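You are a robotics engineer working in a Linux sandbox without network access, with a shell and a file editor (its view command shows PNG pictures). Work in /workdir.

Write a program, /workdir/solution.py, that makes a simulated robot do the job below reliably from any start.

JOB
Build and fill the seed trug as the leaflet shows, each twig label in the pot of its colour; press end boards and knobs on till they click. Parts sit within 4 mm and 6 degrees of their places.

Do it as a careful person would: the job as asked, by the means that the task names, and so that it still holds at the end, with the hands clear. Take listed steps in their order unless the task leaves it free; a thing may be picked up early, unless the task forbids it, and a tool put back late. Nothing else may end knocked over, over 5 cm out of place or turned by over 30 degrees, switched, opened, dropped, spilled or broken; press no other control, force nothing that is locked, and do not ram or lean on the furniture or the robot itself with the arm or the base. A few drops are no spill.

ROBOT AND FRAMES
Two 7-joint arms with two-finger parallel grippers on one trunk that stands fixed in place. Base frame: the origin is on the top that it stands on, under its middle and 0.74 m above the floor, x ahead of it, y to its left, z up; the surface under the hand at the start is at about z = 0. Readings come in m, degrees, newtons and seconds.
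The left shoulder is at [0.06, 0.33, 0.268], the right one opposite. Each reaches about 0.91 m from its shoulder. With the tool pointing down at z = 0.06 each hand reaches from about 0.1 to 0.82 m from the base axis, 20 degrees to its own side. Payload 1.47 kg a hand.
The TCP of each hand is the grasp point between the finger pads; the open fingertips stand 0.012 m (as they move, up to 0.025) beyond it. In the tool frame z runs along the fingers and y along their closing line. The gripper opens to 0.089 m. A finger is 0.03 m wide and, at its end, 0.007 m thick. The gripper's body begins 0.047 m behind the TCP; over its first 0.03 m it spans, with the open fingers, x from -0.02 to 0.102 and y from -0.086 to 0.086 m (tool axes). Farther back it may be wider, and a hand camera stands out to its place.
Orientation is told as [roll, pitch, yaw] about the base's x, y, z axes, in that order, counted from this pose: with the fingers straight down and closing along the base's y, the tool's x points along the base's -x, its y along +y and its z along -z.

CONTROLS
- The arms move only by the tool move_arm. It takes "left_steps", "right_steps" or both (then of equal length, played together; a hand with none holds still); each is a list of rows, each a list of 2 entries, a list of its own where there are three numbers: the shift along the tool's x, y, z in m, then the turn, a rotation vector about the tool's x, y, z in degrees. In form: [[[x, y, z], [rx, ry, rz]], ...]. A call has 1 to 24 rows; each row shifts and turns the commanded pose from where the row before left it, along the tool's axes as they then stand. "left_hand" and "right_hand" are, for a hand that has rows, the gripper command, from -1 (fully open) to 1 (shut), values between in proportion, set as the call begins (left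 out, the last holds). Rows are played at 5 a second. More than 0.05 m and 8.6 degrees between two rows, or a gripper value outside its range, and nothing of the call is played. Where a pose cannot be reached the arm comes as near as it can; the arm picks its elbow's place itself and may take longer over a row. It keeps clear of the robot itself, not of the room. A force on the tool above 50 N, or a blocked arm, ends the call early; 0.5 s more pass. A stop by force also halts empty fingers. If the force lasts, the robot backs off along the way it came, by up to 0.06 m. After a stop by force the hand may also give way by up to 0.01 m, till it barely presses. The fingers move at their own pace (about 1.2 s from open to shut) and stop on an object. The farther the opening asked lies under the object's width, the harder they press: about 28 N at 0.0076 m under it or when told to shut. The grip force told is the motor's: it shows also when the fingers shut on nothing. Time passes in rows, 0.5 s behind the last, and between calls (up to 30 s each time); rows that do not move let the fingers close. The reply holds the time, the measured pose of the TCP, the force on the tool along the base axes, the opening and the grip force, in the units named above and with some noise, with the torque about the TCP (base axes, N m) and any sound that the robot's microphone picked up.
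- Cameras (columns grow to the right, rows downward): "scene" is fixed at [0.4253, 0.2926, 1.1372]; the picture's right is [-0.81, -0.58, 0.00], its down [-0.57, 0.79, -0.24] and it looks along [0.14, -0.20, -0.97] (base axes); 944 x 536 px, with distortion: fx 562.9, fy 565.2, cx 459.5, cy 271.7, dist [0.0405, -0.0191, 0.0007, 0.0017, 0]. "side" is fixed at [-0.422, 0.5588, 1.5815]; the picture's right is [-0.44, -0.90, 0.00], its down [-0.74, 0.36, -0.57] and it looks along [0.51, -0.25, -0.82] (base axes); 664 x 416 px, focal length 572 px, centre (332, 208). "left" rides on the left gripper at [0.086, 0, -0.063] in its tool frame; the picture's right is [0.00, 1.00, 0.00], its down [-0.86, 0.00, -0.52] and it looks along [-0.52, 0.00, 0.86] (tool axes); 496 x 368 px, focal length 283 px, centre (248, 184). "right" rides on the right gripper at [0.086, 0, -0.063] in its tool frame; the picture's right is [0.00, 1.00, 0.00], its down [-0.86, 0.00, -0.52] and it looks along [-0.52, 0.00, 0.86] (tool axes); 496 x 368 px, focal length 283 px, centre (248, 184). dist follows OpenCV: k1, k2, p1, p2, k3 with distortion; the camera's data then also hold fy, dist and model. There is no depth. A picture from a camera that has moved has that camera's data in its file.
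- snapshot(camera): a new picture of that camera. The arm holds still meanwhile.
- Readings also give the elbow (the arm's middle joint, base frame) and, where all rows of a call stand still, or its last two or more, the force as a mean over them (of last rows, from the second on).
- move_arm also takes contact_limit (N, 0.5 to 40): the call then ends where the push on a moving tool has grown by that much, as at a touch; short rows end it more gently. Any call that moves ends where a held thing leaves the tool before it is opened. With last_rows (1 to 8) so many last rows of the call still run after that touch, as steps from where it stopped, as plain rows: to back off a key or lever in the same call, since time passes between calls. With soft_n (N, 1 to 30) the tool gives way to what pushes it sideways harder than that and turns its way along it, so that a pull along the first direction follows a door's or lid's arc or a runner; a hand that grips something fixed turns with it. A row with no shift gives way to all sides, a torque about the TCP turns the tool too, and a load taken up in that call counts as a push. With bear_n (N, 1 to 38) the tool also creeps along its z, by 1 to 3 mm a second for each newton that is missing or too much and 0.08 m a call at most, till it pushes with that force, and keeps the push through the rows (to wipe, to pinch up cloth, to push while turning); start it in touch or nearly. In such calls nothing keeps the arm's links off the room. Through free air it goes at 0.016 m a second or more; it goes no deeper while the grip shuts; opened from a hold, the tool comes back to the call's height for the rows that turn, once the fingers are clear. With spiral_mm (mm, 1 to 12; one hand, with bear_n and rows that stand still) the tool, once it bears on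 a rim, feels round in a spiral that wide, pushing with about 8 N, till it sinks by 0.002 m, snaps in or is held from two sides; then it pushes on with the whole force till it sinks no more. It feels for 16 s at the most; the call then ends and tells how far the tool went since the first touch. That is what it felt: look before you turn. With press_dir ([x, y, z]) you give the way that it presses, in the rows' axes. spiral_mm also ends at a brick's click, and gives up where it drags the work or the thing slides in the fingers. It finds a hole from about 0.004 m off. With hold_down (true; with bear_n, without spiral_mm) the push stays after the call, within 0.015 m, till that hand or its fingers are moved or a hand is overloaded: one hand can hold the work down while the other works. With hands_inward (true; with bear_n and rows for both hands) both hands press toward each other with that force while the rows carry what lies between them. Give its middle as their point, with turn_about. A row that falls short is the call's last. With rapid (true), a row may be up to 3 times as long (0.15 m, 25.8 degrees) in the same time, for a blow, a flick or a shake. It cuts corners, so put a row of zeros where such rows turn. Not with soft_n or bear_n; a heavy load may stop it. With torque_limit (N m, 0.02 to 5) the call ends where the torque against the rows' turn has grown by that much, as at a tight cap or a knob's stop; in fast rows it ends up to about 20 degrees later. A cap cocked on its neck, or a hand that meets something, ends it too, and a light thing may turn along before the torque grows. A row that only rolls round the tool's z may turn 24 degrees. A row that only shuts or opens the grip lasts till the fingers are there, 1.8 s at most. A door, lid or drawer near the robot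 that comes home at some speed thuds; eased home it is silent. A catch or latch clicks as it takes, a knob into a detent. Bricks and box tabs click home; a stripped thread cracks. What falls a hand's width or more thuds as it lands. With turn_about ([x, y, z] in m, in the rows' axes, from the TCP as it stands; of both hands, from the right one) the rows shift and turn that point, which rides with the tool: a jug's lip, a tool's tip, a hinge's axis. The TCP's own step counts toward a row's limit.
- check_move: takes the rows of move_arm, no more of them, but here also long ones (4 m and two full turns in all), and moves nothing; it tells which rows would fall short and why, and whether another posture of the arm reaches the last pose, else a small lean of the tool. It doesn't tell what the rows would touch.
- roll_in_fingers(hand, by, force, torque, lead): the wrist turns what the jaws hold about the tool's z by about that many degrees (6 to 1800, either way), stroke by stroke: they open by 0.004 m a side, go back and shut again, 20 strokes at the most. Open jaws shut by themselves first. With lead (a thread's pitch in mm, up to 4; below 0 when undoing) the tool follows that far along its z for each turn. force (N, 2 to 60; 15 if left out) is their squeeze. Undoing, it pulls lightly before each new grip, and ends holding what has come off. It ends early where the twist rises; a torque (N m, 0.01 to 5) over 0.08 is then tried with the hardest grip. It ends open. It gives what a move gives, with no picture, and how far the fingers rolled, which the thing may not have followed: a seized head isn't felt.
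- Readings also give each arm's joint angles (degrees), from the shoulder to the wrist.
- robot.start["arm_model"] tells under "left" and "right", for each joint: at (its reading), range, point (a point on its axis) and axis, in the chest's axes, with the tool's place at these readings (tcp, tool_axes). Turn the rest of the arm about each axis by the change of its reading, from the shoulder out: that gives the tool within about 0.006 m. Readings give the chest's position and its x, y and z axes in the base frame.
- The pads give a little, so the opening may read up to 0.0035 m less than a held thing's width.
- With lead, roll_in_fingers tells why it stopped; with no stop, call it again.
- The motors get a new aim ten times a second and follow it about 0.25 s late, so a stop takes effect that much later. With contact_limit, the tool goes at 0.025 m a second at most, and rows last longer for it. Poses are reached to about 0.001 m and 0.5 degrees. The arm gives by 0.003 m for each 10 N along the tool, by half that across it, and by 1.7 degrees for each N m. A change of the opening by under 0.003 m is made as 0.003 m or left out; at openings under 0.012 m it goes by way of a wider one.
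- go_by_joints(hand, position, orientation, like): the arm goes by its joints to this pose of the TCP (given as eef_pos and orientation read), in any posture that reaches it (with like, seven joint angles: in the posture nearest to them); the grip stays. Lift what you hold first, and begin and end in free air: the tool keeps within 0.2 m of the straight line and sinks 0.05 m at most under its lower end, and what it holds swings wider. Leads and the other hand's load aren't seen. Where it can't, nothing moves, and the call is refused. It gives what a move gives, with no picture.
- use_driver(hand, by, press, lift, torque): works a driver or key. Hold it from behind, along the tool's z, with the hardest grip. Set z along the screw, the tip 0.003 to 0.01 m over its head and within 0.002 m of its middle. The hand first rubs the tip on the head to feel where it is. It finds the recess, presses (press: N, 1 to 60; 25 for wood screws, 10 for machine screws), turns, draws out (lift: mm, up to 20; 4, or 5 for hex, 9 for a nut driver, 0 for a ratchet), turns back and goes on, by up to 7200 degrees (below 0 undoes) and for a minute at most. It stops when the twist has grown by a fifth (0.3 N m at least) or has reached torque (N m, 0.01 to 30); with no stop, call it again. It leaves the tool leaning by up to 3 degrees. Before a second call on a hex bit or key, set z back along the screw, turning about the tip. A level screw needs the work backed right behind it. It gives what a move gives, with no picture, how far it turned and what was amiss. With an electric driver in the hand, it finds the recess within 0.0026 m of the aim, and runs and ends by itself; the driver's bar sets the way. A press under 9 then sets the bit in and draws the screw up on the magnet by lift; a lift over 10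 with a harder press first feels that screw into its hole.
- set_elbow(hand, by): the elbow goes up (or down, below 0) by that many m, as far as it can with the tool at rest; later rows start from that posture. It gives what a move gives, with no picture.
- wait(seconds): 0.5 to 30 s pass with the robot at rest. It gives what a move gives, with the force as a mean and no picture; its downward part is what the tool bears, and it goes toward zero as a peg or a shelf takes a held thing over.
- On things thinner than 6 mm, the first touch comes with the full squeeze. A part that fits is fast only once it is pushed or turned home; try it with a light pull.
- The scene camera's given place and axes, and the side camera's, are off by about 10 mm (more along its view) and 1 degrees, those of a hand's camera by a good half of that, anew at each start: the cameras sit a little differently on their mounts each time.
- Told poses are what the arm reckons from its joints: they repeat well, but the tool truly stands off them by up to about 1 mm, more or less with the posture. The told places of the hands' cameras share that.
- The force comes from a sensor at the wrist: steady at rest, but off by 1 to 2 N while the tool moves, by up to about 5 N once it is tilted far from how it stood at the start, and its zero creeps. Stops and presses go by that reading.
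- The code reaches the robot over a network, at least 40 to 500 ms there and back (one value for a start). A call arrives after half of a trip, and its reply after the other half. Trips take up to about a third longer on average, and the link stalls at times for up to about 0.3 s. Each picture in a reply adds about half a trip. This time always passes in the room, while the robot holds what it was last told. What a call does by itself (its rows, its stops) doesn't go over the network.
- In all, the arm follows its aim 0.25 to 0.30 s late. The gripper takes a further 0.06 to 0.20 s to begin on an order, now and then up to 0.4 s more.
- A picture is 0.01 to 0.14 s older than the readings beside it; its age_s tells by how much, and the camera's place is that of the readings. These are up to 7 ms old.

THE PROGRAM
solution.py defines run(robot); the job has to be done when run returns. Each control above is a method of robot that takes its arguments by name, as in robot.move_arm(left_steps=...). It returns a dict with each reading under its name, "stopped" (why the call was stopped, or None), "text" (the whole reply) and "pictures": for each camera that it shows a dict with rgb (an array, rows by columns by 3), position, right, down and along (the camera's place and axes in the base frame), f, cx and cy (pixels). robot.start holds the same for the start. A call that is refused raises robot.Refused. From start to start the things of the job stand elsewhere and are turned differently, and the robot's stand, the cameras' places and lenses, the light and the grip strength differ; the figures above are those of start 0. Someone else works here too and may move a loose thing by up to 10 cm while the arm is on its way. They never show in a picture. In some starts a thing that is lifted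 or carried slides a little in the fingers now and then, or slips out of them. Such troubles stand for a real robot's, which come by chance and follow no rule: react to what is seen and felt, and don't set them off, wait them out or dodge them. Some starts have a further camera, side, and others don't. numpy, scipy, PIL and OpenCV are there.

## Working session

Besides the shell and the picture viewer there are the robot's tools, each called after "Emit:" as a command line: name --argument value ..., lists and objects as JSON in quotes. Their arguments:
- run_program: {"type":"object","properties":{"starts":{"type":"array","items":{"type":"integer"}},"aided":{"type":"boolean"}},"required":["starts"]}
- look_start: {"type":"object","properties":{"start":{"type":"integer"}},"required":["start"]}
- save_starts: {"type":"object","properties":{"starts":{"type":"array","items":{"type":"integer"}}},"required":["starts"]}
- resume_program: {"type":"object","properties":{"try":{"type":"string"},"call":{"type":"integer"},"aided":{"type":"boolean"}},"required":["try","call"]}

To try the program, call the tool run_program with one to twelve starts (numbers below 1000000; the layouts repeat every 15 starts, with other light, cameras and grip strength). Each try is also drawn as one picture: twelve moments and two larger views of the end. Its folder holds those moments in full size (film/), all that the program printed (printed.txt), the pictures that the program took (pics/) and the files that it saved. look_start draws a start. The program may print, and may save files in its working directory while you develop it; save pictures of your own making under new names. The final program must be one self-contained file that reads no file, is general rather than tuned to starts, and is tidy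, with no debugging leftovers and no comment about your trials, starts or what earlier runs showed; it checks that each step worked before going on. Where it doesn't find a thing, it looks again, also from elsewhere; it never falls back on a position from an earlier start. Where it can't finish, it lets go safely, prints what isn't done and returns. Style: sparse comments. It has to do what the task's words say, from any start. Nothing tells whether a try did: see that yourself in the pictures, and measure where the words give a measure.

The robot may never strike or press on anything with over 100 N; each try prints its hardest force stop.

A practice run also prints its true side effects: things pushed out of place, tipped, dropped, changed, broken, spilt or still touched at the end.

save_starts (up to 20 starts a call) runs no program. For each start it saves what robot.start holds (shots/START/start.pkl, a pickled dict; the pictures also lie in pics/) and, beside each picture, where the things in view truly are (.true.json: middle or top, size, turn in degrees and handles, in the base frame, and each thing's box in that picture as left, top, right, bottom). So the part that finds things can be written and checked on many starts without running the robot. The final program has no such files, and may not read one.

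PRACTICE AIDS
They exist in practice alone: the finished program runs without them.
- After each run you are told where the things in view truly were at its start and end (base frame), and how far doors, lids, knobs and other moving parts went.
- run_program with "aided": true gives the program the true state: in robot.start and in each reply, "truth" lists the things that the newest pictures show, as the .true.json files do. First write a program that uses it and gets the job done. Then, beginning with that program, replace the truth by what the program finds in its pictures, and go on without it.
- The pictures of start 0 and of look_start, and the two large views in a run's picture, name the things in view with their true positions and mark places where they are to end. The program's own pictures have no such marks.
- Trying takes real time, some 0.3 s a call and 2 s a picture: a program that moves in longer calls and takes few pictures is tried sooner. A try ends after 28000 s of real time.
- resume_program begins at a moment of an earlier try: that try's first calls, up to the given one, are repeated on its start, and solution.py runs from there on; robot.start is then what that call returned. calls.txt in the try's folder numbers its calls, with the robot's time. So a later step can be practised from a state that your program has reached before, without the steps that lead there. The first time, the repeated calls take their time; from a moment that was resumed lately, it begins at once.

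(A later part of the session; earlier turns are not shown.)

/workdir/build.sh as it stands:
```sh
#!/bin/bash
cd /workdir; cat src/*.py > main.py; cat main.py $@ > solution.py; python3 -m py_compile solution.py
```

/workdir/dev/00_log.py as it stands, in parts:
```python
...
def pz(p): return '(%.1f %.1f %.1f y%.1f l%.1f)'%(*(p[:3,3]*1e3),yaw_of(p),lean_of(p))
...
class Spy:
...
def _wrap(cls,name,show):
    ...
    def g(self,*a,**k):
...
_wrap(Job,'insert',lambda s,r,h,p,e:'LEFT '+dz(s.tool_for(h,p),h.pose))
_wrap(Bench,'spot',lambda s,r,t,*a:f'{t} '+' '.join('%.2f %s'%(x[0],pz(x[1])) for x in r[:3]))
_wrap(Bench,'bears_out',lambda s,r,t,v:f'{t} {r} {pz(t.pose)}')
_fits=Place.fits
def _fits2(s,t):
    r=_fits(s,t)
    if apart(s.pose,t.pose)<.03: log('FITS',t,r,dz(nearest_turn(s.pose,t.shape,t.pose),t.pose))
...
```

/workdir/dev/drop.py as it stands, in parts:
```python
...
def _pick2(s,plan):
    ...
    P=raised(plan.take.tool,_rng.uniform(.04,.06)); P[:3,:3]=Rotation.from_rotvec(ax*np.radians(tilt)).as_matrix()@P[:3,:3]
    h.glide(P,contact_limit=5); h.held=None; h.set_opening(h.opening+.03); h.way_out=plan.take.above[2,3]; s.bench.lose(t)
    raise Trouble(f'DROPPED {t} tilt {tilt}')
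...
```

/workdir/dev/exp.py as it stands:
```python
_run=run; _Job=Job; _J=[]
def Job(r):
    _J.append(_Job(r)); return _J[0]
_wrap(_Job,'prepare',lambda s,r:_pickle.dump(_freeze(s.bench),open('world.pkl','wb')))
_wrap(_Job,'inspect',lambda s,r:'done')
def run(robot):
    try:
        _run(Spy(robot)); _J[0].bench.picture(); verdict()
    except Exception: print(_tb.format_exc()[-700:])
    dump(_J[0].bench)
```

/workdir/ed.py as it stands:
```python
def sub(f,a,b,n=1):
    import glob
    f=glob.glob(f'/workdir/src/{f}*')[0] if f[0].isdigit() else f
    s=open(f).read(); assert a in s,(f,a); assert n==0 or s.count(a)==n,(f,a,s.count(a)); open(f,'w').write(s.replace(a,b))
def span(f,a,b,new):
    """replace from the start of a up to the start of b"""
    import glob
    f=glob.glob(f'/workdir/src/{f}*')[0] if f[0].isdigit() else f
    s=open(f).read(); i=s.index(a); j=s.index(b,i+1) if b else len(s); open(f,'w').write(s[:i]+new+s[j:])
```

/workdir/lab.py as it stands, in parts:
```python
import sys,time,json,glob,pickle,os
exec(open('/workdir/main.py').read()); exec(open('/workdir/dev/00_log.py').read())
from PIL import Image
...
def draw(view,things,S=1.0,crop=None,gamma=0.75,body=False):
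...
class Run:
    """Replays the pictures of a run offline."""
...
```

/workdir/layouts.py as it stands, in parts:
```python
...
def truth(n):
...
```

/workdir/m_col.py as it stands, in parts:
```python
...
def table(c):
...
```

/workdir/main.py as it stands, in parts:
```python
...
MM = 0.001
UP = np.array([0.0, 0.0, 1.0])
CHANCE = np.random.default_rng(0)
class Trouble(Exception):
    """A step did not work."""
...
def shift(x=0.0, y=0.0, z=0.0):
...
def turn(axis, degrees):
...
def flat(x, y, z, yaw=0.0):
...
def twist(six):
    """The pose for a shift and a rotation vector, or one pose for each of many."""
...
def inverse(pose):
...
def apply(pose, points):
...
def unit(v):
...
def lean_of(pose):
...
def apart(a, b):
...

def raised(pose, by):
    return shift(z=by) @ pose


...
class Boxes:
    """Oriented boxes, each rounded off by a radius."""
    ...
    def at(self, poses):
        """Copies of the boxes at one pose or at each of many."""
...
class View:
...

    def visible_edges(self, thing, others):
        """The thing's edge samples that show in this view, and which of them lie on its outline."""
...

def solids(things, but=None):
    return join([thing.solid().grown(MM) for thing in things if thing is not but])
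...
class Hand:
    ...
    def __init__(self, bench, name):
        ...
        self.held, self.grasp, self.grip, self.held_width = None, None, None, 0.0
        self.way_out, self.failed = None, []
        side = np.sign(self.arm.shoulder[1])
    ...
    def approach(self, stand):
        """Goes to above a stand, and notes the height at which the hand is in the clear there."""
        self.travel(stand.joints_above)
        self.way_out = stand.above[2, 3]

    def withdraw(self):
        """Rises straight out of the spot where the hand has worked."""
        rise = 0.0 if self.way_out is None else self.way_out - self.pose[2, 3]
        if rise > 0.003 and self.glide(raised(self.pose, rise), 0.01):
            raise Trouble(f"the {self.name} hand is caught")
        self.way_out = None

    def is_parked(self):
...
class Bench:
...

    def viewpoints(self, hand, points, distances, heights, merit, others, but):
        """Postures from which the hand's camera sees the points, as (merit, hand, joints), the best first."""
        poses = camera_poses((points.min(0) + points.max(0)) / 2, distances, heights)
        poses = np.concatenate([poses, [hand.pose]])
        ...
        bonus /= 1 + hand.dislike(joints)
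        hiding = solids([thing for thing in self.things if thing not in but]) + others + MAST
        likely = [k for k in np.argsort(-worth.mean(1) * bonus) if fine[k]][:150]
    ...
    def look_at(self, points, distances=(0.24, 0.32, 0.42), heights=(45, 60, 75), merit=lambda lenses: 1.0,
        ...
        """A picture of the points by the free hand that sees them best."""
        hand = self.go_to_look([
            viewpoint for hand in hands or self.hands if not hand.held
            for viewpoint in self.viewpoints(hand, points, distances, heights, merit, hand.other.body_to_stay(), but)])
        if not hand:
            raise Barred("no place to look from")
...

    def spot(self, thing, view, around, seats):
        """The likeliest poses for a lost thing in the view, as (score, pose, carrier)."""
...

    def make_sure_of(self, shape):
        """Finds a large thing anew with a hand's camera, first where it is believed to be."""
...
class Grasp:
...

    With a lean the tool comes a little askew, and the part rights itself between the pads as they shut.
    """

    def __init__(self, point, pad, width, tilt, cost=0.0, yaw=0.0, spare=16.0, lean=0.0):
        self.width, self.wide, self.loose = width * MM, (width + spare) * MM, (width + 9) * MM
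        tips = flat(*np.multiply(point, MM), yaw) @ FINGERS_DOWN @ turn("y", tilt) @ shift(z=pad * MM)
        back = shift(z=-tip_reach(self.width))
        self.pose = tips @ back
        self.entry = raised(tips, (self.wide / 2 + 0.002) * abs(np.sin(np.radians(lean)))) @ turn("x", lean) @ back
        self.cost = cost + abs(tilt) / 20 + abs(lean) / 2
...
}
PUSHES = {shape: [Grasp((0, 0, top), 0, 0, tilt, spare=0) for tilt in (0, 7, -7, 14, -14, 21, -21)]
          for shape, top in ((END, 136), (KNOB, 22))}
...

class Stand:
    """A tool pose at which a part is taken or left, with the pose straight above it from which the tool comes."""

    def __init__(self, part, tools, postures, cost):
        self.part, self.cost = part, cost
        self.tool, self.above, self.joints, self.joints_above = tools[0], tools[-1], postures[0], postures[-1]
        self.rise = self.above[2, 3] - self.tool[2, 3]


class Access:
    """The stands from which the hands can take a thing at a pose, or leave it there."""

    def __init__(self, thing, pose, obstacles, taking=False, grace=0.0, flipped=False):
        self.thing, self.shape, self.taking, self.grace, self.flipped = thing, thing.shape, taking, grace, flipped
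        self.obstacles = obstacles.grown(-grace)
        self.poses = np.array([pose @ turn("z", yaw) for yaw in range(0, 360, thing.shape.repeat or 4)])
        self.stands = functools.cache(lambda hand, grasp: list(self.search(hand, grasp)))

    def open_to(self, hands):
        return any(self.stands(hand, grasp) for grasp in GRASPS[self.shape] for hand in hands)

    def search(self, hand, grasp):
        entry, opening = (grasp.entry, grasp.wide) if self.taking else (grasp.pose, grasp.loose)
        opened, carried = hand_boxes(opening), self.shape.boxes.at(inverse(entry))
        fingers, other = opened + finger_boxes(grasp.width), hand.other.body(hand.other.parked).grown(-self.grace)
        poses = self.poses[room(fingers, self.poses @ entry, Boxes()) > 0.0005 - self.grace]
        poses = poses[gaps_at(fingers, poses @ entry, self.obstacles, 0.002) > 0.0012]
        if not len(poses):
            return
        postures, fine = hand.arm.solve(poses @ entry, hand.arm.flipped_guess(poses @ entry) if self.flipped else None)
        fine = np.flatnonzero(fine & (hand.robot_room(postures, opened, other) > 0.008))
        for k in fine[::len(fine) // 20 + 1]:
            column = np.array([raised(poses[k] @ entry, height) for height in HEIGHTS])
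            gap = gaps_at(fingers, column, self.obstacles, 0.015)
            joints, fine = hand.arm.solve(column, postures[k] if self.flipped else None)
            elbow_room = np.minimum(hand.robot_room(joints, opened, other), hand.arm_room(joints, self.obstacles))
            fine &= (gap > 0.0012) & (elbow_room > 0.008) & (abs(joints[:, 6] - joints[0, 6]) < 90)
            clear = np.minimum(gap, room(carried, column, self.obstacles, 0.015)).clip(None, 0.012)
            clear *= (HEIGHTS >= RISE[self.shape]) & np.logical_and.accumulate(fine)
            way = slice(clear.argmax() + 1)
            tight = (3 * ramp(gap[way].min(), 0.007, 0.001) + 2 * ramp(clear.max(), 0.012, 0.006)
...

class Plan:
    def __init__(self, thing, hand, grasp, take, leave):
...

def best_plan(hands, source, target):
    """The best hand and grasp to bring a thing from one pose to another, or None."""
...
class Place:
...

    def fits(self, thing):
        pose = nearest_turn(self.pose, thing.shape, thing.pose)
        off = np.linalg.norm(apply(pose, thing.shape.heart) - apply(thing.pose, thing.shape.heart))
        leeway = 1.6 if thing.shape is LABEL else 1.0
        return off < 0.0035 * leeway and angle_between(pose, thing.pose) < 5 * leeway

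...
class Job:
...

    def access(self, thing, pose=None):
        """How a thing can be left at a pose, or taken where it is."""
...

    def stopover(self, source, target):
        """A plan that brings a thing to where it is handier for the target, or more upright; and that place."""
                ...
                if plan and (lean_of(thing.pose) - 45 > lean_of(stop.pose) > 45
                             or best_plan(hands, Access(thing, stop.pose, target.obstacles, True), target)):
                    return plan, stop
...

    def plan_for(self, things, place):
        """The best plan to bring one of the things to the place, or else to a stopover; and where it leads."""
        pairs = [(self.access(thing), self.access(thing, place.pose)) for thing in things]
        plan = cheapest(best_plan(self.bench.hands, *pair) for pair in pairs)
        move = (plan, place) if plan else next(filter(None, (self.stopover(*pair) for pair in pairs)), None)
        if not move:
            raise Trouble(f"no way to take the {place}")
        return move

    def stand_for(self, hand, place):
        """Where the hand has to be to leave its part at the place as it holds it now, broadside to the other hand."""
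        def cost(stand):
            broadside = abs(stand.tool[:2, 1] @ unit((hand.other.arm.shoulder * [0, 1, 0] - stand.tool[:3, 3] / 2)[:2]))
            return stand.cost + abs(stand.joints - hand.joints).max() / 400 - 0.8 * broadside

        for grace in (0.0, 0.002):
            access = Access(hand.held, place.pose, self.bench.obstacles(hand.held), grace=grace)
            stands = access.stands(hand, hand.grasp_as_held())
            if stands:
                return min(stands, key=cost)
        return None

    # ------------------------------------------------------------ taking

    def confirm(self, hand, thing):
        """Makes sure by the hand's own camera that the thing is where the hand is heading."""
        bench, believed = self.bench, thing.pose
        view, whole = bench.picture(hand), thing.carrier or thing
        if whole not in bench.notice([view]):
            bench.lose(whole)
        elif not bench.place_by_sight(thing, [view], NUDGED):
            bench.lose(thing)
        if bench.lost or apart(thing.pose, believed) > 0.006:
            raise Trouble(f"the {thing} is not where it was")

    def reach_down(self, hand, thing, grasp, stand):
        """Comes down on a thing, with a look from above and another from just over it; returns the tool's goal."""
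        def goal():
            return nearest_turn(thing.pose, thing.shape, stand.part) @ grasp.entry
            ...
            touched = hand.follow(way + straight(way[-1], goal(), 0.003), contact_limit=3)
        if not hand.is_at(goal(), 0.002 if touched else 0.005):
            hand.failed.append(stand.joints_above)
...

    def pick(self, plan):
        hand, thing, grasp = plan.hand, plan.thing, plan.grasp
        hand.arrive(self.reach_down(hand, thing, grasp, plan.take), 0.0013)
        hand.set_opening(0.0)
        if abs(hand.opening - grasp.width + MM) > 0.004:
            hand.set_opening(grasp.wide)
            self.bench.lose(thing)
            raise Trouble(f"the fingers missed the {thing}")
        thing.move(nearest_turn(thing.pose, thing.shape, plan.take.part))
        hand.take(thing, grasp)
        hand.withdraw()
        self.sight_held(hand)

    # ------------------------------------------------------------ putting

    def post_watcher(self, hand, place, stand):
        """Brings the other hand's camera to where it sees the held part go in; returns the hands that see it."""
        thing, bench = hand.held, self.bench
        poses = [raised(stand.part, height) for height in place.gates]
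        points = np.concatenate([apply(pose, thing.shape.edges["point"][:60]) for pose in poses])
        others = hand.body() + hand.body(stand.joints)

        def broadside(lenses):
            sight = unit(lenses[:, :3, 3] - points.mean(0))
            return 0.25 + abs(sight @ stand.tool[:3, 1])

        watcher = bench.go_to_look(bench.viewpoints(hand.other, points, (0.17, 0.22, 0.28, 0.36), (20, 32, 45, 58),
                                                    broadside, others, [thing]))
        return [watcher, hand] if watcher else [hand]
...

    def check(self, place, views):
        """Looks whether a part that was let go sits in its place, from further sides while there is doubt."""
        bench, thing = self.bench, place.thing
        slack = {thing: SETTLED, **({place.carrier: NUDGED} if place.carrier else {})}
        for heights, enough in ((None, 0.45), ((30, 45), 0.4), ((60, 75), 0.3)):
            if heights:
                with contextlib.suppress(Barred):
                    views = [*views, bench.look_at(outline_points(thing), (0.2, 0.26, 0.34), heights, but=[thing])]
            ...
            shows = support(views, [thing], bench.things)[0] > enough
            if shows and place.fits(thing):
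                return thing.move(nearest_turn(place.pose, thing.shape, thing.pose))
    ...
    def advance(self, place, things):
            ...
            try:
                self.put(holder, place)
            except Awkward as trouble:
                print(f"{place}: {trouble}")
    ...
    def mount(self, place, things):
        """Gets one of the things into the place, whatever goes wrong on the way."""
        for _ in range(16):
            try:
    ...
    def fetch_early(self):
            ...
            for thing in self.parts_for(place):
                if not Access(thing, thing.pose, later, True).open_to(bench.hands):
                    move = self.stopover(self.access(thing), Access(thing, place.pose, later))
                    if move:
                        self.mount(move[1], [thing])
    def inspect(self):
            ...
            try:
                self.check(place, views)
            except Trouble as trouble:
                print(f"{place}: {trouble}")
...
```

```bash
cd /workdir && cat > e.py <<'EOF'
from ed import *
# 1 watcher
sub('60','''    def viewpoints(self, hand, points, distances, heights, merit, others, but):
        """Postures from which the hand's camera sees the points, as (merit, hand, joints), the best first."""
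''','''    def viewpoints(self, hand, points, distances, heights, merit, but, others, screen):
        """Postures from which the hand's camera sees the points, as (merit, hand, joints), the best first.

        The arm keeps clear of the boxes in `others`; those in `screen` stand in its light.
        """
''')
sub('60',"if thing not in but]) + others + MAST","if thing not in but]) + screen + MAST")
sub('60','''        hand = self.go_to_look([
            viewpoint for hand in hands or self.hands if not hand.held
            for viewpoint in self.viewpoints(hand, points, distances, heights, merit, hand.other.body_to_stay(), but)])
''','''        others = {hand: hand.other.body_to_stay() for hand in hands or self.hands if not hand.held}
        hand = self.go_to_look([viewpoint for hand, other in others.items() for viewpoint
                                in self.viewpoints(hand, points, distances, heights, merit, but, other, other)])
''')
sub('80','''        others = hand.body() + hand.body(stand.joints)
''','''        others = hand.body() + hand.body(stand.joints)
        screen = hand.body(hand.arm.solve(raised(stand.tool, place.gates[-1]), stand.joints)[0])
''')
sub('80',"return 0.25 + abs(sight @ stand.tool[:3, 1])","return 0.15 + abs(sight @ stand.tool[:3, 1])")
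sub('80',"broadside, others, [thing]))","broadside, [thing], others, screen))")
# 2 leeway
sub('80','''    def fits(self, thing):''','''    def fits(self, thing, leeway=1.0):''')
sub('80',"        leeway = 1.6 if thing.shape is LABEL else 1.0\n","        leeway *= 1.6 if thing.shape is LABEL else 1.0\n")
sub('80',"def check(self, place, views):","def check(self, place, views, leeway=1.0):")
sub('80',"if shows and place.fits(thing):","if shows and place.fits(thing, leeway):")
sub('80',"                self.check(place, views)\n","                self.check(place, views, 2.0)\n")
sub('dev/00_log.py',"def _fits2(s,t):\n    r=_fits(s,t)","def _fits2(s,t,*a):\n    r=_fits(s,t,*a)")
EOF
python3 e.py && sed -n 1,200p t_w.py | head -30; cat t_v.py; cat L.sh brief.sh; cat dev/floors.py | head -3; ls runs | tail -12
```

```text
"""how broadside the watcher was at each put"""
from lab import *
import lab
w=lambda *a:sys.stdout.write(' '.join(map(str,a))+'\n')
for d in sorted(glob.glob(f'runs/{sys.argv[1]}_*')):
    r=Run(os.path.basename(d)); b=r.bench; o={}
    for c in r.calls:
        name,s=r.snaps[c]
        if s['held'] and name in HANDS and name not in s['held']:
            lab._thaw(b,s); b.state=s['state']; h=next(h for h in b.hands if h.held); e=(h.other.pose@LENS)[:3,3]
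            o.setdefault((h.held.shape.name[:3],h.held.colour[:1],round(h.held.pose[0,3]*20),round(h.held.pose[1,3]*20)),abs(unit(e-h.held.pose[:3,3])@h.pose[:3,1]))
    w(d[5:],' '.join(f'{k[0]}{k[1]}:{x:.1f}' for k,x in o.items() if x<.45))
"""t_v.py RUN call[:after] ...  overlays the belief (at that call, or at a later picture) on the pictures"""
from lab import *
r=Run(sys.argv[1]); ims=[]; S=float(os.environ.get('S',1.3))
for c in sys.argv[2:]:
    c,_,w=c.partition(':'); v=r.view(int(c),w if w=='final' else int(w) if w and w!='x' else None)
    ims.append(draw(v,[] if w=='x' else r.bench.things,1.0 if v.size[0]>600 else S))
sheet(ims,'v/a.png',cols=int(os.environ.get('C',2)) if len(ims)>1 else 1)
#!/bin/bash
# L.sh RUN from to [width]
awk -v a=$2 -v b=$3 '($1>=a && $1<=b)' runs/$1*/log.txt | sed -E 's/ cpu[0-9.]+//; s/\(the readings are.*//; s/; the commanded.*//; s/stopped in row [0-9]+ \([a-z]+ hand\): //; s/ +\. +/ /; s/, /,/g; s/ +/ /g' | { if [ -z "$Q" ]; then sed -E 's/q \[[^]]*\] ?//'; else cat; fi; } | cut -c1-${4:-170}
#!/bin/bash
grep -E "plan_for|LEFT|FITS|SAY|HELD|spot|bears_out|NOWATCH|explore|heard|find_again|NONE|left the|missing|spira|REFUSED" runs/$1*/log.txt | sed -E 's/np.float64\(([0-9]\.[0-9]{0,2})[0-9]*\)/\1/; s/ cpu[0-9.]+//' | cut -c1-${2:-170}
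FLOORS= [[0.509, 0.02], [0.496, 0.037], [0.486, 0.024], [0.456, 0.104], [0.475, 0.032], [0.425, -0.017], [0.488, 0.124], [0.444, 0.221], [0.59, 0.025], [0.491, 0.013], [0.486, 0.111], [0.434, -0.116], [0.478, 0.019], [0.601, 0.01], [0.491, 0.181]]
028_start38
029_start38
030_start45
030_start46
030_start47
030_start48
030_start50
030_start51
030_start53
030_start55
030_start56
030_start57
```

```bash
cd /workdir && cat > e.py <<'EOF'
from ed import *
# ---- grips
sub('70','''    With a lean the tool comes a little askew, and the part rights itself between the pads as they shut.
    """

    def __init__(self, point, pad, width, tilt, cost=0.0, yaw=0.0, spare=16.0, lean=0.0):
        self.width, self.wide, self.loose = width * MM, (width + spare) * MM, (width + 9) * MM
        tips = flat(*np.multiply(point, MM), yaw) @ FINGERS_DOWN @ turn("y", tilt) @ shift(z=pad * MM)
''','''    With a lean the tool comes a little askew, and the part rights itself between the pads as they shut.
    A rolled grasp is for a part that has fallen over; the other hand has to take it from there.
    """

    def __init__(self, point, pad, width, tilt, cost=0.0, yaw=0.0, spare=16.0, lean=0.0, roll=0.0):
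        self.width, self.wide, self.loose = width * MM, (width + spare) * MM, (width + 9) * MM
        self.rolled = roll != 0
        tips = flat(*np.multiply(point, MM), yaw) @ turn("x", roll) @ FINGERS_DOWN @ turn("y", tilt) @ shift(z=pad * MM)
''')
sub('70','''PUSHES = {''','''ROLLED = {
    shape: [Grasp((x, 0, z), min(6, height - 1.8 - 15.3 * np.sin(np.radians(abs(tilt)))), width, tilt,
                  abs(abs(x) - 40) / 40 + max(10 - height, 0) / 4, roll=roll)
            for x in (-80, -60, -40, -20, 20, 40, 60, 80) for tilt in (0, 8, -8, 20, -20)
            for z, height, width, roll in ways if height > abs(tilt) / 2 - 0.1]
    for shape, ways in ((SLAT, [(17, height, 34, roll) for height in (4, 10) for roll in (90, -90)] + [(3, 20, 8, 180)]),
                        (HANDLE, [(6, 11, 12, 90), (6, 11, 12, -90)]))}
PUSHES = {''')
span('70','class Stand:','class Plan:','''class Stand:
    """A tool pose at which a part is taken or left, with the pose above it from which the tool comes straight."""

    def __init__(self, part, tools, postures, cost):
        self.part, self.cost = part, cost
        self.tool, self.above, self.joints, self.joints_above = tools[0], tools[-1], postures[0], postures[-1]
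        self.rise, self.up = apart(self.above, self.tool), unit((self.above - self.tool)[:3, 3])


class Access:
    """The stands from which the hands can take a thing at a pose, or leave it there.

    `elbow` is the gap that the arm's links have to keep from the obstacles.
    """

    def __init__(self, thing, pose, obstacles, taking=False, elbow=0.008, grace=0.0, flipped=False):
        self.thing, self.shape, self.taking, self.flipped = thing, thing.shape, taking, flipped
        self.obstacles, self.elbow, self.grace = obstacles.grown(-grace), elbow, grace
        self.own = thing.shape.solid.at(pose)
        self.poses = np.array([pose @ turn("z", yaw) for yaw in range(0, 360, thing.shape.repeat or 4)])
        self.stands = functools.cache(lambda hand, grasp: list(self.search(hand, grasp)))

    def open_to(self, hands):
        return any(self.stands(hand, grasp) for grasp in GRASPS[self.shape] for hand in hands)

    def search(self, hand, grasp):
        entry, opening = (grasp.entry, grasp.wide) if self.taking else (grasp.pose, grasp.loose)
        opened, carried = hand_boxes(opening), self.shape.boxes.at(inverse(entry))
        fingers, other = opened + finger_boxes(grasp.width), hand.other.body(hand.other.parked).grown(-self.grace)
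        poses = self.poses[abs(self.poses[:, 2] @ grasp.pose[:, 1]) < 0.8]
        poses = poses[room(fingers, poses @ entry, Boxes()) > 0.0005 - self.grace]
        poses = poses[gaps_at(fingers, poses @ entry, self.obstacles, 0.002) > 0.0012]
        if not len(poses):
            return
        postures, fine = hand.arm.solve(poses @ entry, hand.arm.flipped_guess(poses @ entry) if self.flipped else None)
        fine = np.flatnonzero(fine & (hand.robot_room(postures, opened, other) > 0.008))
        for k in fine[::len(fine) // 20 + 1]:
            closing = (poses[k] @ grasp.pose)[:3, 1] * self.taking
            column = np.array([raised(poses[k] @ entry, height, unit(UP - closing * closing[2])) for height in HEIGHTS])
            gap = gaps_at(fingers, column, self.obstacles, 0.015)
            joints, fine = hand.arm.solve(column, postures[k] if self.flipped else None)
            elbow_room = np.minimum(hand.robot_room(joints, opened, other),
                                    hand.arm_room(joints, self.obstacles) + 0.008 - self.elbow)
            fine &= (gap > 0.0012) & (elbow_room > 0.008) & (abs(joints[:, 6] - joints[0, 6]) < 90)
            fine &= gaps_at(PALM + CAMERA_BODY, column, self.own, MM) > 0
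            clear = np.minimum(gap, room(carried, column, self.obstacles, 0.015)).clip(None, 0.012)
            clear *= (HEIGHTS >= RISE[self.shape]) & np.logical_and.accumulate(fine)
            way = slice(clear.argmax() + 1)
            tight = (3 * ramp(gap[way].min(), 0.007, 0.001) + 2 * ramp(clear.max(), 0.012, 0.006)
                     + 3 * ramp(elbow_room[way].min(), 0.025, 0.008))
            strain = (ramp(joints[way, 3].min(), 60, 25) + 2 * ramp(joints[way, 3].max(), 150, 165)
                      + ramp(abs(joints[0, 6]), 130, 210) + 4 * abs(closing[2]))
            dislike = hand.dislike(joints[way][-1])
            if clear.max() > 0.006 and dislike < 12:
                yield Stand(poses[k], column[way], joints[way], tight + strain + dislike)


''')
sub('70','''def best_plan(hands, source, target):''','''def best_hold(hands, source, grasps):
    """The best hand and grasp to get at a thing where it is, or None."""
    return cheapest(Plan(source.thing, hand, grasp, stand, stand)
                    for hand in hands for grasp in grasps for stand in source.stands(hand, grasp))


def best_plan(hands, source, target):''')
sub('10','''def raised(pose, by):
    return shift(z=by) @ pose''','''def raised(pose, by, up=UP):
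    return shift(*up * by) @ pose''')
sub('50','''        """Goes to above a stand, and notes the height at which the hand is in the clear there."""
        self.travel(stand.joints_above)
        self.way_out = stand.above[2, 3]
''','''        self.travel(stand.joints_above)
        self.stand = stand
''')
sub('50','''        """Rises straight out of the spot where the hand has worked."""
        rise = 0.0 if self.way_out is None else self.way_out - self.pose[2, 3]
        if rise > 0.003 and self.glide(raised(self.pose, rise), 0.01):
            raise Trouble(f"the {self.name} hand is caught")
        self.way_out = None
''','''        """Rises straight out of the stand at which the hand has worked."""
        rise = (self.stand.above - self.pose)[:3, 3] @ self.stand.up if self.stand else 0.0
        if rise > 0.003 and self.glide(raised(self.pose, rise, self.stand.up), 0.01):
            raise Trouble(f"the {self.name} hand is caught")
        self.stand = None
''')
sub('50',"self.way_out, self.failed = None, []","self.stand, self.failed = None, []")
sub('dev/drop.py',"h.way_out=plan.take.above[2,3]","h.stand=plan.take")

# ---- job
span('80','    def access(self, thing, pose=None):','    def stopover','''    def access(self, thing, pose=None, elbow=0.008):
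        """How a thing can be left at a pose, or taken where it is."""
        obstacles = self.bench.obstacles(thing)
        if pose is not None:
            return Access(thing, pose, obstacles, False, elbow)
        access = Access(thing, thing.pose, obstacles, True, elbow)
        if access.open_to(self.bench.hands) or lean_of(thing.pose) > 30:
            return access
        return Access(thing, thing.pose, obstacles, True, elbow, flipped=True)

''')
sub('80',"best_plan(hands, Access(thing, stop.pose, target.obstacles, True), target)):","best_plan(hands, Access(thing, stop.pose, target.obstacles, True, target.elbow), target)):")
span('80','    def plan_for(self','    def stand_for','''    def plan_for(self, things, place):
        """The best plan to bring one of the things to the place, or else to a stopover; and where it leads."""
        hands = self.bench.hands
        for elbow in (0.008, 0.002):
            pairs = [(self.access(thing, None, elbow), self.access(thing, place.pose, elbow)) for thing in things]
            plan = cheapest(best_plan(hands, *pair) for pair in pairs) or cheapest(
                best_hold(hands, source, ROLLED.get(place.shape, [])) for source, _ in pairs)
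            move = (plan, place) if plan else next(filter(None, (self.stopover(*pair) for pair in pairs)), None)
            if move:
                return move
        self.bench.lose(things[CHANCE.integers(len(things))])
        raise Trouble(f"no way to take the {place}")

    def meeting(self, giver, place):
        """A posture in which a hand can hold its part out to the other hand, and the other's plan; or None."""
        thing, obstacles, taker = giver.held, self.bench.obstacles(giver.held), giver.other
        poses = np.array([flat(x, y, z, yaw) @ turn("x", roll) for x in (0.4, 0.5, 0.6) for y in (-0.1, 0, 0.1)
                          for z in (0.22, 0.3) for yaw in range(0, 360, 15) for roll in (0, 30, -30, 45, -45, 90, -90)])
        joints, fine = giver.arm.solve(poses @ inverse(giver.grip))
        poses, joints, tool = poses[fine], joints[fine], giver.tool_boxes()
        gaps = np.min([room(tool, poses @ inverse(giver.grip), obstacles, 0.06), giver.arm_room(joints, obstacles, 0.06),
                       giver.robot_room(joints, tool, taker.body(taker.parked))], 0)
        costs = abs(joints - giver.joints).max(1) / 200 + giver.dislike(joints) + CHANCE.random(len(poses))
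        target, found = self.access(thing, place.pose), []
        for k in [k for k in np.argsort(costs) if gaps[k] > 0.04][:150]:
            source = Access(thing, poses[k], obstacles + giver.body(joints[k]).grown(0.02), True)
            plan = best_plan([taker], source, target if target.open_to([taker]) else source)
            if plan:
                found.append((joints[k], plan))
            if len(found) == 12:
                break
        return min(found, key=lambda meeting: meeting[1].cost, default=None)

''')
sub('80','''        for grace in (0.0, 0.002):
            access = Access(hand.held, place.pose, self.bench.obstacles(hand.held), grace=grace)
''','''        for elbow, grace in ((0.008, 0.0), (0.003, 0.002)):
            access = Access(hand.held, place.pose, self.bench.obstacles(hand.held), False, elbow, grace)
''')
sub('80','''        view, whole = bench.picture(hand), thing.carrier or thing
        if whole not in''','''        view, whole = bench.picture(hand), thing.carrier or thing
        if thing is hand.other.held:
            hand.other.sight_load([view])
        elif whole not in''')
span('80','        def goal():','        if not hand.is_at(goal(), 0.002','''        def goal(height=0.0):
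            return raised(nearest_turn(thing.pose, thing.shape, stand.part) @ grasp.entry, height, stand.up)

        hand.set_opening(grasp.wide)
        hand.approach(stand)
        self.confirm(hand, thing)
        top = (thing.boxes().corners() @ stand.up).max()
        tips = (finger_boxes(grasp.wide).at(goal()).corners() @ stand.up).min()
        over = np.clip(top + 0.008 - tips, 0.008, stand.rise * 0.8)
        way = straight(hand.pose, goal(stand.rise * 0.9), 0.01)
        touched = hand.follow(way + straight(way[-1], goal(over), 0.005), contact_limit=4)
        if not touched:
            self.confirm(hand, thing)
            way = straight(hand.pose, goal(over * 0.8), 0.005)
            touched = hand.follow(way + straight(way[-1], goal(), 0.003), contact_limit=3)
''')
span('80','    def pick(self, plan):','    # ------------------------------------------------------------ putting','''    def pick(self, plan):
        """Takes a thing from where it rests, or out of the other hand."""
        hand, thing, grasp, giver = plan.hand, plan.thing, plan.grasp, plan.hand.other
        hand.arrive(self.reach_down(hand, thing, grasp, plan.take), 0.0013)
        hand.set_opening(0.0)
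        if abs(hand.opening - grasp.width + MM) > 0.004:
            hand.set_opening(grasp.wide)
            if thing is not giver.held:
                self.bench.lose(thing)
            raise Trouble(f"the fingers missed the {thing}")
        thing.move(nearest_turn(thing.pose, thing.shape, plan.take.part))
        hand.take(thing, grasp)
        if thing is giver.held:
            giver.held = None
            giver.set_opening(giver.grasp.wide)
            giver.glide(giver.pose @ shift(z=-0.04), 0.008, contact_limit=5)
        hand.withdraw()
        self.sight_held(hand)

    def hand_over(self, giver, place):
        meeting = self.meeting(giver, place)
        if not meeting:
            raise Awkward(f"the {giver.held} cannot be handed over")
        giver.travel(meeting[0])
        self.pick(meeting[1])

''')
sub('80','''        bench, thing = self.bench, place.thing
        access = self.access(thing)
        plan = cheapest(Plan(thing, hand, push, stand, stand) for hand in bench.hands for push in PUSHES[thing.shape]
                        for stand in access.stands(hand, push))
''','''        bench, thing = self.bench, place.thing
        plan = best_hold(bench.hands, self.access(thing), PUSHES[thing.shape])
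''')
sub('80','''                self.put(holder, place)
''','''                (self.hand_over if holder.grasp.rolled else self.put)(holder, place)
''')
sub('80','''                if not Access(thing, thing.pose, later, True).open_to(bench.hands):
                    move = self.stopover(self.access(thing), Access(thing, place.pose, later))
''','''                if not Access(thing, thing.pose, later, True, 0.016).open_to(bench.hands):
                    move = self.stopover(self.access(thing), Access(thing, place.pose, later))
''')
sub('80',"for _ in range(16):","for _ in range(20):")
EOF
python3 e.py && ./build.sh dev/00_log.py dev/exp.py && cat sims.sh && cat t_map.py | head -20 && nproc && ./sims.sh t_sim.py 8 2 0 3
```

```text
#!/bin/bash
cd /workdir; export OMP_NUM_THREADS=1; printf '%s\n' ${@:2} | xargs -P2 -n1 python3 $1 2>&1 | sort -n
from lab import *
from layouts import truth
def load(n):
    b=Bench(type('R',(),{'start':dict(ST0)})); d=pickle.load(open(f'worlds/{n}.pkl','rb')); _thaw(b,d); return b
COL={'red':(255,0,0),'yellow':(230,200,0),'blue':(0,0,255),'purple':(160,0,200),'white':(200,200,200),'green':(0,160,0)}
def plan_view(b,S=380,extra=()):
    W,H=int(.96*S),int(1.15*S); im=np.full((H,W,3),255,np.uint8)
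    P=lambda p:np.stack([(.48-p[...,1])*S,(1.02-p[...,0])*S],-1).astype(np.int32)
    def dr(bx,c):
        for k in bx.corners(): cv2.polylines(im,[cv2.convexHull(P(k))],True,c,1)
    dr(MAST+b.hands[0].arm.column+b.hands[1].arm.column,(120,120,120))
    for t in b.things: dr(t.boxes(),COL.get(t.colour,{KNOB:(255,0,100),END:(0,100,60),LEAFLET:(180,180,180),FLOOR:(0,0,0)}.get(t.shape,(160,100,30))))
    for bx,c in extra: dr(bx,c)
    return im
if __name__=='__main__':
    ims=[]
    for n in range(15):
        b=load(n); im=plan_view(b,330); cv2.putText(im,str(n),(4,16),0,.6,(0,0,0),2); ims.append(im)
        fl=[t for t in truth(n) if t['name']=='trug floor']; L=b.all_of(LEAFLET)[0]
        print(n,fl and fl[0]['yaw'],pz(b.all_of(FLOOR)[0].pose),pz(L.pose))
2
0: 370 calls 651s robot, 78s cpu | 
2: 424 calls 734s robot, 88s cpu | knob right t60 c8.4; green pot left t50 c3.3 VIA (550.0 190.0 
3: 377 calls 672s robot, 71s cpu | 
8: 408 calls 707s robot, 95s cpu | pot plate left t20 c8.9 VIA (565.0 300.0 
```

```bash
cd /workdir && cat > e.py <<'EOF'
from ed import *
sub('40','''    def visible_edges(self, thing, others):''','''    def misfits(self, surface, things):
        """For each pixel, how much it speaks against a part that is not among the things having this surface there."""
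        shows, unknown, hidden = self.surfaces[surface] > 128, self.free_of(self.body), 1 - self.free_of(self.body)
        for thing in things:
            covered = 1 - self.free_of(thing.solid().grown(MM))
            hidden |= covered
            if (shows & covered).sum() > 0.4 * covered.sum():
                unknown &= 1 - covered
        distance = cv2.distanceTransform(1 - (shows & unknown), cv2.DIST_L2, 3)
        return np.minimum(np.sqrt(distance / 30), np.where(hidden, 0.4, 1.0))

    def visible_edges(self, thing, others):''')
sub('40','''def solids(things, but=None):''','''def tumbled_poses(views, shape, spot, things):
    """Different poses near the spot, turned any way, at which the shape shows best in the views."""
    edges = shape.edges[shape.edges["surface"] > 0][:100]
    middle = (edges["point"].min(0) + edges["point"].max(0)) / 2
    points = edges["point"] - edges["out"] * edges["depth"][:, None] / 2 - middle
    sizes = np.sqrt((np.cross(points[:, None], np.eye(3)) ** 2).sum(2).mean(0))
    maps = {(view, surface): view.misfits(surface, things) for view in views for surface in set(edges["surface"])}
    masks = {view: view.free_of(view.body) for view in views}
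    flips = np.array([turn(axis, angle) for axis in "xyz" for angle in (90, 180, 270)])

    def best(poses, keep, sharp):
        world = points @ poses[:, :3, :3].transpose(0, 2, 1) + poses[:, None, :3, 3]
        costs = 50 * len(points) * (-world[..., 2].min(1)).clip(0)
        for (view, surface), misfits in maps.items():
            costs += view.read(misfits, view.project(world[:, edges["surface"] == surface])).sum(0) / len(views)
        if sharp:
            costs -= len(points) * outline_scores(masks, shape, poses @ shift(*-middle), 200)
        chosen, order = [], np.argsort(costs)
        while len(order) and len(chosen) < keep:
            chosen.append(order[0])
            order = order[abs(world[order, :12] - world[order[0], :12]).max((1, 2)) > 0.004]
        return poses[chosen]

    poses = twist(np.c_[spot + CHANCE.uniform((-0.15, -0.15, 0), (0.15, 0.15, 0.08), (40000, 3)),
                        Rotation.random(40000, CHANCE).as_rotvec()])
    poses = best(poses, 200, False)
    for k, step in enumerate(np.geomspace(0.02, 0.001, 14)):
        noise = CHANCE.normal(size=(3000, 6)) * np.r_[1, 1, 1, 1 / sizes] * step * CHANCE.random((3000, 1))
        varied = [poses[(len(poses) * CHANCE.random(3000) ** 2).astype(int)] @ twist(noise), *poses[:20, None] @ flips]
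        poses = best(np.concatenate([poses, *varied]), 200 - 12 * k, k > 5)
    return poses[:6] @ shift(*-middle)


def solids(things, but=None):''')
span('60','    def spot(self, thing, view','    def make_sure_of','''    def spot(self, thing, views, around, seats):
        """Fits a lost thing to the views in every way in which it may lie; returns the best (share, pose, carrier)."""
        shape, covered, things = thing.whole(), self.taken(), self.things + thing.with_load()
        guesses = [(carrier.pose @ seat, NUDGED, carrier) for carrier, seat in self.free_seats(thing.shape) + seats]
        guesses += [(view.find(shape, rest, covered, around)[0], RESTING, None)
                    for rest in RESTS.get(thing.shape, [np.eye(4)]) for view in views[-2:]]
        if thing.shape in RESTS:
            guesses += [(pose, SETTLED, None) for pose in tumbled_poses(views, shape, around, self.things)]
        found = [(0.0, thing.pose, None)]
        for pose, slack, carrier in guesses:
            if pose is not None:
                thing.move(pose)
                fit(views, {thing: slack}, things, (8, 6, 4, 2.5, 1.5))
                share, count = support(views, thing.with_load(), things)
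                if thing.solid().gaps(solids(self.things)).min() > -0.004:
                    found.append((share * count / (count + 10) - 0.08 * (slack is SETTLED), thing.pose, carrier))
        return max(found, key=lambda one: one[0])

    def search_round(self, thing, around, seats):
        """Looks for a lost thing round a spot, from one side after another; True once it is borne out from close by."""
        def novelty(lenses):
            sights = [unit(lenses[:, :3, 3] - around) @ unit(view.eye - around) for view in views]
            return 0.2 + ramp(np.max(sights, 0), 0.97, 0.6) if views else 1.0

        views, patch = [], around + grid((-0.1, 0.11), (-0.1, 0.11), 0.04) + 0.02 * UP
        for heights in ((75, 90), (45, 60), (45, 60), (30, 45)):
            with contextlib.suppress(Barred):
                views.append(self.look_at(patch, (0.26, 0.32, 0.4), heights, novelty))
                self.notice(views[-1:])
                share, pose, _ = self.spot(thing, views, around, seats) if len(views) > 1 else (0, None, None)
                if share > 0.35:
                    thing.move(pose)
                    views.append(self.look_at(outline_points(thing), (0.2, 0.26, 0.34), (35, 50, 65), novelty))
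                    share, pose, carrier = self.spot(thing, views, around, seats)
                if share > 0.5:
                    thing.move(pose)
                    thing.rest_on(carrier)
                    return True
        return False

    def locate(self, thing, seats):
        """Searches for a lost thing, first round where it was last and then all over the table."""
        before = thing.pose
        last = apply(before, thing.shape.heart) * [1, 1, 0]

        def spots():
            yield last
            for view in self.sweep(lambda points: np.linalg.norm(points.mean(0) - last)):
                self.notice([view])
                found = [view.find(thing.whole(), rest, self.taken()) for rest in RESTS.get(thing.shape, [np.eye(4)])]
                pose, score = max(found, key=lambda one: one[1])
                if score > 0.55:
                    yield apply(pose, thing.shape.heart) * [1, 1, 0]

        if not any(self.search_round(thing, around, seats) for around in spots()):
            thing.move(before)
            raise Trouble(f"the {thing} was not found")
        if thing.shape in (PLATE, HANDLE) and lean_of(thing.pose) > 120:
            thing.move(thing.pose @ shift(z=thing.shape.edges["point"][:, 2].max()) @ turn("x", 180))
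        thing.move(nearest_turn(thing.pose, thing.shape, before))
        self.lost.remove(thing)
        self.things += thing.with_load()

''')
span('dev/00_log.py',"_wrap(Bench,'spot'","_fits=","_wrap(Bench,'spot',lambda s,r,t,v,*a:f'{t} n{len(v)} %.2f %s %s'%(r[0],pz(r[1]),r[2]))\n")
EOF
python3 e.py && ./build.sh dev/00_log.py dev/exp.py && cat > t_u.py <<'EOF'
"""t_u.py RUN SHAPE x y calls... : free search offline"""
from lab import *
import lab
r=Run(sys.argv[1]); shape=globals()[sys.argv[2]]; around=np.array([float(sys.argv[3]),float(sys.argv[4]),0])/1e3
views=[r.view(int(c)) for c in sys.argv[5:]]; b=r.bench
w=lambda *a:sys.stdout.write(' '.join(map(str,a))+'\n')
t=Thing(shape,np.eye(4)); t.colour=os.environ.get('COL','')
for k in range(int(os.environ.get('N',2))):
    t0=time.time(); P=tumbled_poses(views,t.whole(),around,b.things); w('%.1fs'%(time.time()-t0),[pz(p) for p in P[:4]])
t0=time.time(); s,p,c=b.spot(t,views,around,[]); w('%.1fs'%(time.time()-t0),s,pz(p),c); t.move(p)
T=pickle.load(open(r.dir+'/truth.pkl','rb')); w([x for x in T[int(sys.argv[5])] if shape.name[-4:] in x[0] and 'rack' not in x[0]])
w('centre',apply(p,(shape.edges['point'].min(0)+shape.edges['point'].max(0))/2).round(4))
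sheet([draw(v,[t]+b.things[:0],1.3) for v in views],'v/a.png',cols=2)
EOF
./L.sh 030_start50 138 153 140
```

```text
138 move l 13 conta=4 t312 [713.4,62.4,79.5] F [-0.6,-0.4,0.0] w24.0 
139 PIC left
140 move l 14 conta=3 t316 [713.6,62.1,51.9] F [-0.6,-0.4,0.1] w24.0 
141 move l 1 left_=1 t318 [713.6,62.1,52.0] F [-0.6,-0.6,0.0] w8.0 
142 move l 11 t320 [713.4,62.0,123.3] F [-0.6,-0.3,-0.2] w0.0 the held thing left the tool
143 move l 1 left_=-1 t323 [713.4,61.9,123.1] F [-0.7,-0.4,-0.2] w89.0 
144 go_b l 0 t324 [703.8,65.0,197.5] F [-1.1,-0.5,0.5] w89.0 miss0 
145 PIC left
145 find_again slat rack False (716.6 87.9 -0.1 y171.1 l0.0)
145 spot slat 
146 PIC left
146 find_again slat rack False (716.6 87.9 -0.1 y171.1 l0.0)
146 spot slat 
147 go_b l 0 t330 [509.5,59.9,226.4] F [-3.5,-0.5,1.1] w89.0 miss2 
148 go_b l 0 t331 [509.9,59.3,185.7] F [-3.2,-0.6,1.3] w89.0 miss8 
149 PIC left
149 find_again slat rack False (716.6 87.9 -0.1 y171.1 l0.0)
149 spot slat 
150 go_b l 0 t334 [510.4,60.4,226.6] F [-3.6,-0.6,1.1] w89.0 miss2 
151 go_b l 0 t336 [749.8,59.5,185.9] F [-3.8,-0.6,1.2] w89.0 miss2 
152 PIC left
152 find_again slat rack False (716.6 87.9 -0.1 y171.1 l0.0)
152 spot slat 0.57 (1048.8 16.5 0.0 y89.4 l0.0) 0.56 (1078.9 12.8 4.0 y-90.1 l90.0) 0.56 (1049.2 13.2 34.0 y-90.2 l180.0)
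152 bears_out slat False (1053.2 16.5 0.0 y89.9 l0.0)
152 bears_out slat False (1083.7 13.9 4.0 y89.7 l90.0)
153 go_b l 0 t340 [662.7,249.2,233.6] F [-0.5,-0.4,-0.2] w89.0 miss1 
```

```bash
cd /workdir && python3 t_u.py 030_start50 SLAT 713 62 145 149 152 2>&1 | tail -12
```

```text
5.4s ['(715.2 65.3 29.8 y-8.0 l111.9)', '(715.6 65.7 27.4 y-7.9 l118.0)', '(715.3 65.3 28.1 y-7.8 l113.1)', '(716.3 65.2 25.3 y-8.4 l104.5)']
5.5s ['(714.8 64.8 30.1 y-8.3 l108.6)', '(716.3 65.5 26.0 y-8.1 l106.0)', '(715.3 65.6 26.6 y-8.1 l117.3)', '(714.8 65.7 27.8 y-8.3 l110.3)']
7.1s 0.8602390438247013 (714.3 66.1 27.3 y-8.4 l109.6) None
[('side slat', [0.716, 0.082, 0.022], -8.0, 109), ('side slat', [0.428, 0.054, 0.033], -3.0, 0)]
centre [0.7166 0.0819 0.0216]
```

View /workdir/v/a.png

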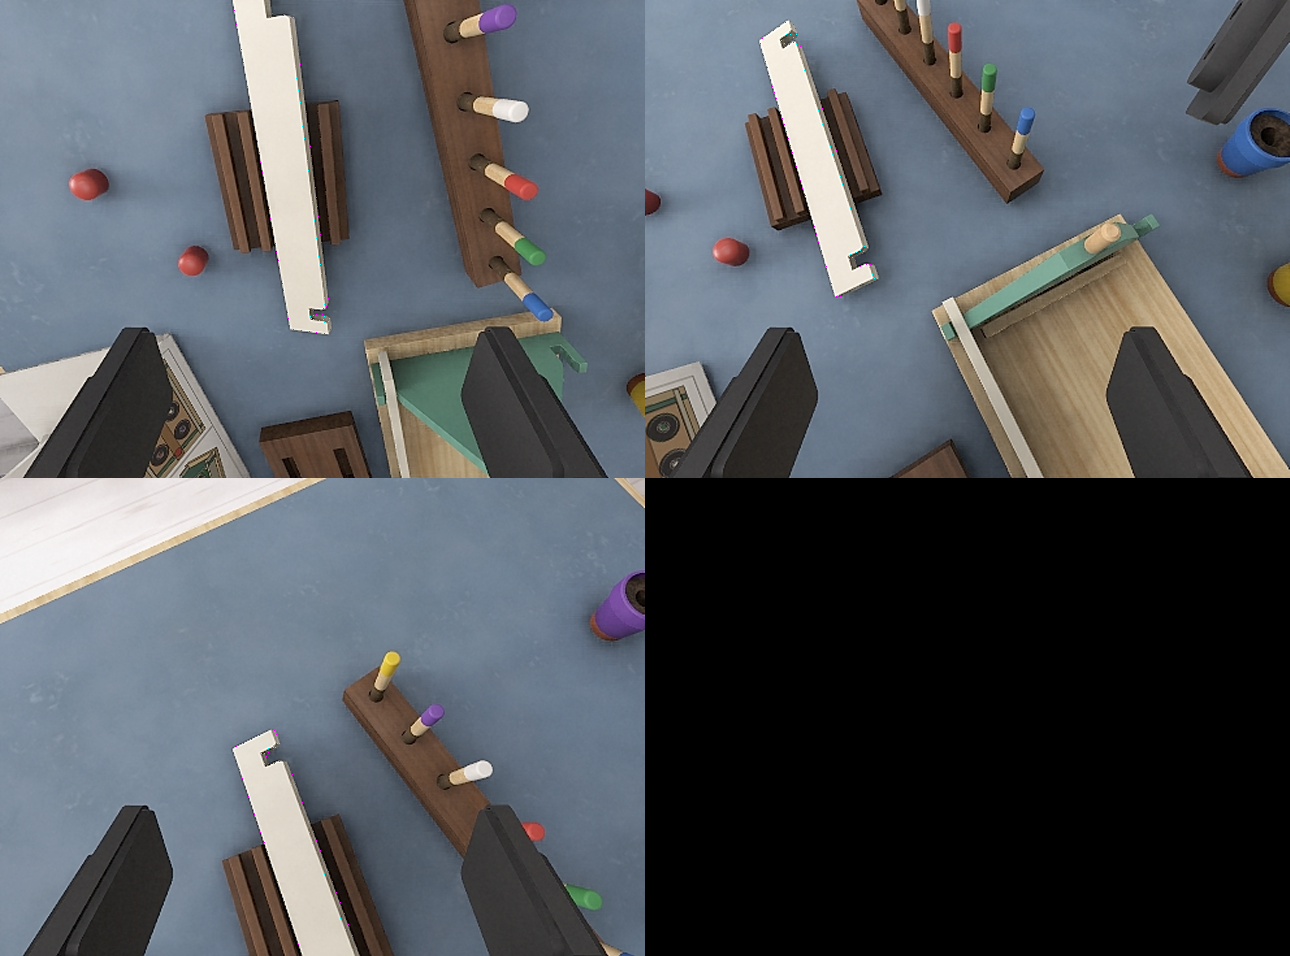

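```bash
cd /workdir && cat > t_hx.py <<'EOF'
"""fallen parts in the kinematic sim"""
from t_sim import *
import lab
lab._wrap(Job,'meeting',lambda s,r,g,p:'SAY meet '+(f'{g.name[0]} {pz(r[1].take.part)} c{r[1].cost:.1f} d{apart(r[1].take.tool,g.arm.tool(r[0])[0])*1e3:.0f}' if r else 'NONE'))
def case(n,what):
    def prep(j):
        b=j.bench; shape={'s':SLAT,'h':HANDLE,'e':END,'l':LABEL,'k':KNOB,'p':POT}[what[0]]
        k0=next(k for k,s in enumerate(j.steps) if s.shape is shape)
        for s in j.steps[:k0+(shape in(SLAT,END))]:
            t=j.parts_for(s)[0]; t.rest_on(s.carrier); t.move(s.pose); s.thing=t; s.loose=False
        j.todo=[s for s in j.steps if not s.thing][:1]; t=j.parts_for(j.todo[0])[0]; c=t.carrier; t.rest_on(None)
        if what=='srack': t.move(c.pose@shift(0,-.016,.0273)@turn('x',-109.6))
        elif what=='slean': t.move(c.pose@shift(0,-.008,.0145)@turn('x',-45))
        else:
            rest={'sflat':RESTS[SLAT][1],'sover':RESTS[SLAT][2],'hside':RESTS[HANDLE][1],'eflat':RESTS[END][0],'lflat':RESTS[LABEL][0],'kside':RESTS[KNOB][1],'kover':RESTS[KNOB][2],'pside':RESTS[POT][1],'pover':RESTS[POT][2]}[what]
            rng=np.random.default_rng(n); ob=b.obstacles(t)+MAST+b.hands[0].arm.column+b.hands[1].arm.column
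            for k in range(3000):
                p=flat(*(t.pose[:2,3]+rng.normal(size=2)*(.02+k*1e-4)),0,rng.uniform(0,360))@rest
                if gaps_at(shape.boxes,p,ob,.05)[0]>.012 and abs(shape.boxes.at(p).corners()[...,1]).max()<.42: break
            t.move(p)
        def loc(t,seats): b.lost.remove(t); b.things+=t.with_load()
        b.locate=loc
    j,r,L,dt=simulate(n,prep,lambda j:j.todo); report(f'{n} {what}',L,r,dt)
for a in sys.argv[1:]:
    n,w=a.split(':'); case(int(n),w)
EOF
timeout 570 ./sims.sh t_hx.py 5:srack 0:srack 1:sflat 3:slean 4:sover 6:hside 7:srack 9:sflat
```

```text
0 srack: 33 calls 56s robot, 17s cpu | MEETING SAY MEET L (400.0 100.0 300.0 Y-165.0 L30.0) C2.4 D85 CPU14.2
1 sflat: 37 calls 64s robot, 17s cpu | slat left t90 c5.9; MEETING SAY MEET L (500.0 0.0 220.0 Y-135.0 L30.0) C2.4 D86 CPU11.9
3 slean: 34 calls 58s robot, 35s cpu | slat left t90 c12.8; MEETING SAY MEET L (400.0 0.0 220.0 Y-75.0 L30.0) C2.4 D86 CPU29.8
4 sover: 178 calls 308s robot, 344s cpu | MEETING SAY MEET NONE CPU27.8; SAY SLAT: THE SLAT CANNOT BE HANDED OVER x10; MEETING SAY MEET NONE CPU27.0; MEETING SAY MEET NONE CPU27.6; MEETING SAY MEET NONE CPU28.6; MEETING SAY MEET NONE CPU28.0; MEETING SAY MEET NONE CPU26.8; MEETING SAY MEET NONE CPU28.3; MEETING SAY MEET NONE CPU28.8; MEETING SAY MEET NONE CPU29.1; MEETING SAY MEET NONE CPU29.5; SAY END GAVE UP ON THE SLAT
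5 srack: 36 calls 61s robot, 44s cpu | MEETING SAY MEET R (600.0 100.0 220.0 Y-120.0 L0.0) C0.3 D85 CPU40.0
6 hside: 31 calls 49s robot, 18s cpu | MEETING SAY MEET R (600.0 100.0 220.0 Y-120.0 L30.0) C3.1 D78 CPU15.2
7 srack: 57 calls 99s robot, 30s cpu | MEETING SAY MEET L (400.0 -100.0 300.0 Y-135.0 L30.0) C4.2 D85 CPU23.7; SAY SLAT: THE SLAT CANNOT BE PUT IN AS IT IS HELD
9 sflat: 36 calls 61s robot, 24s cpu | MEETING SAY MEET L (400.0 -100.0 220.0 Y-165.0 L30.0) C3.9 D75 CPU19.4
```

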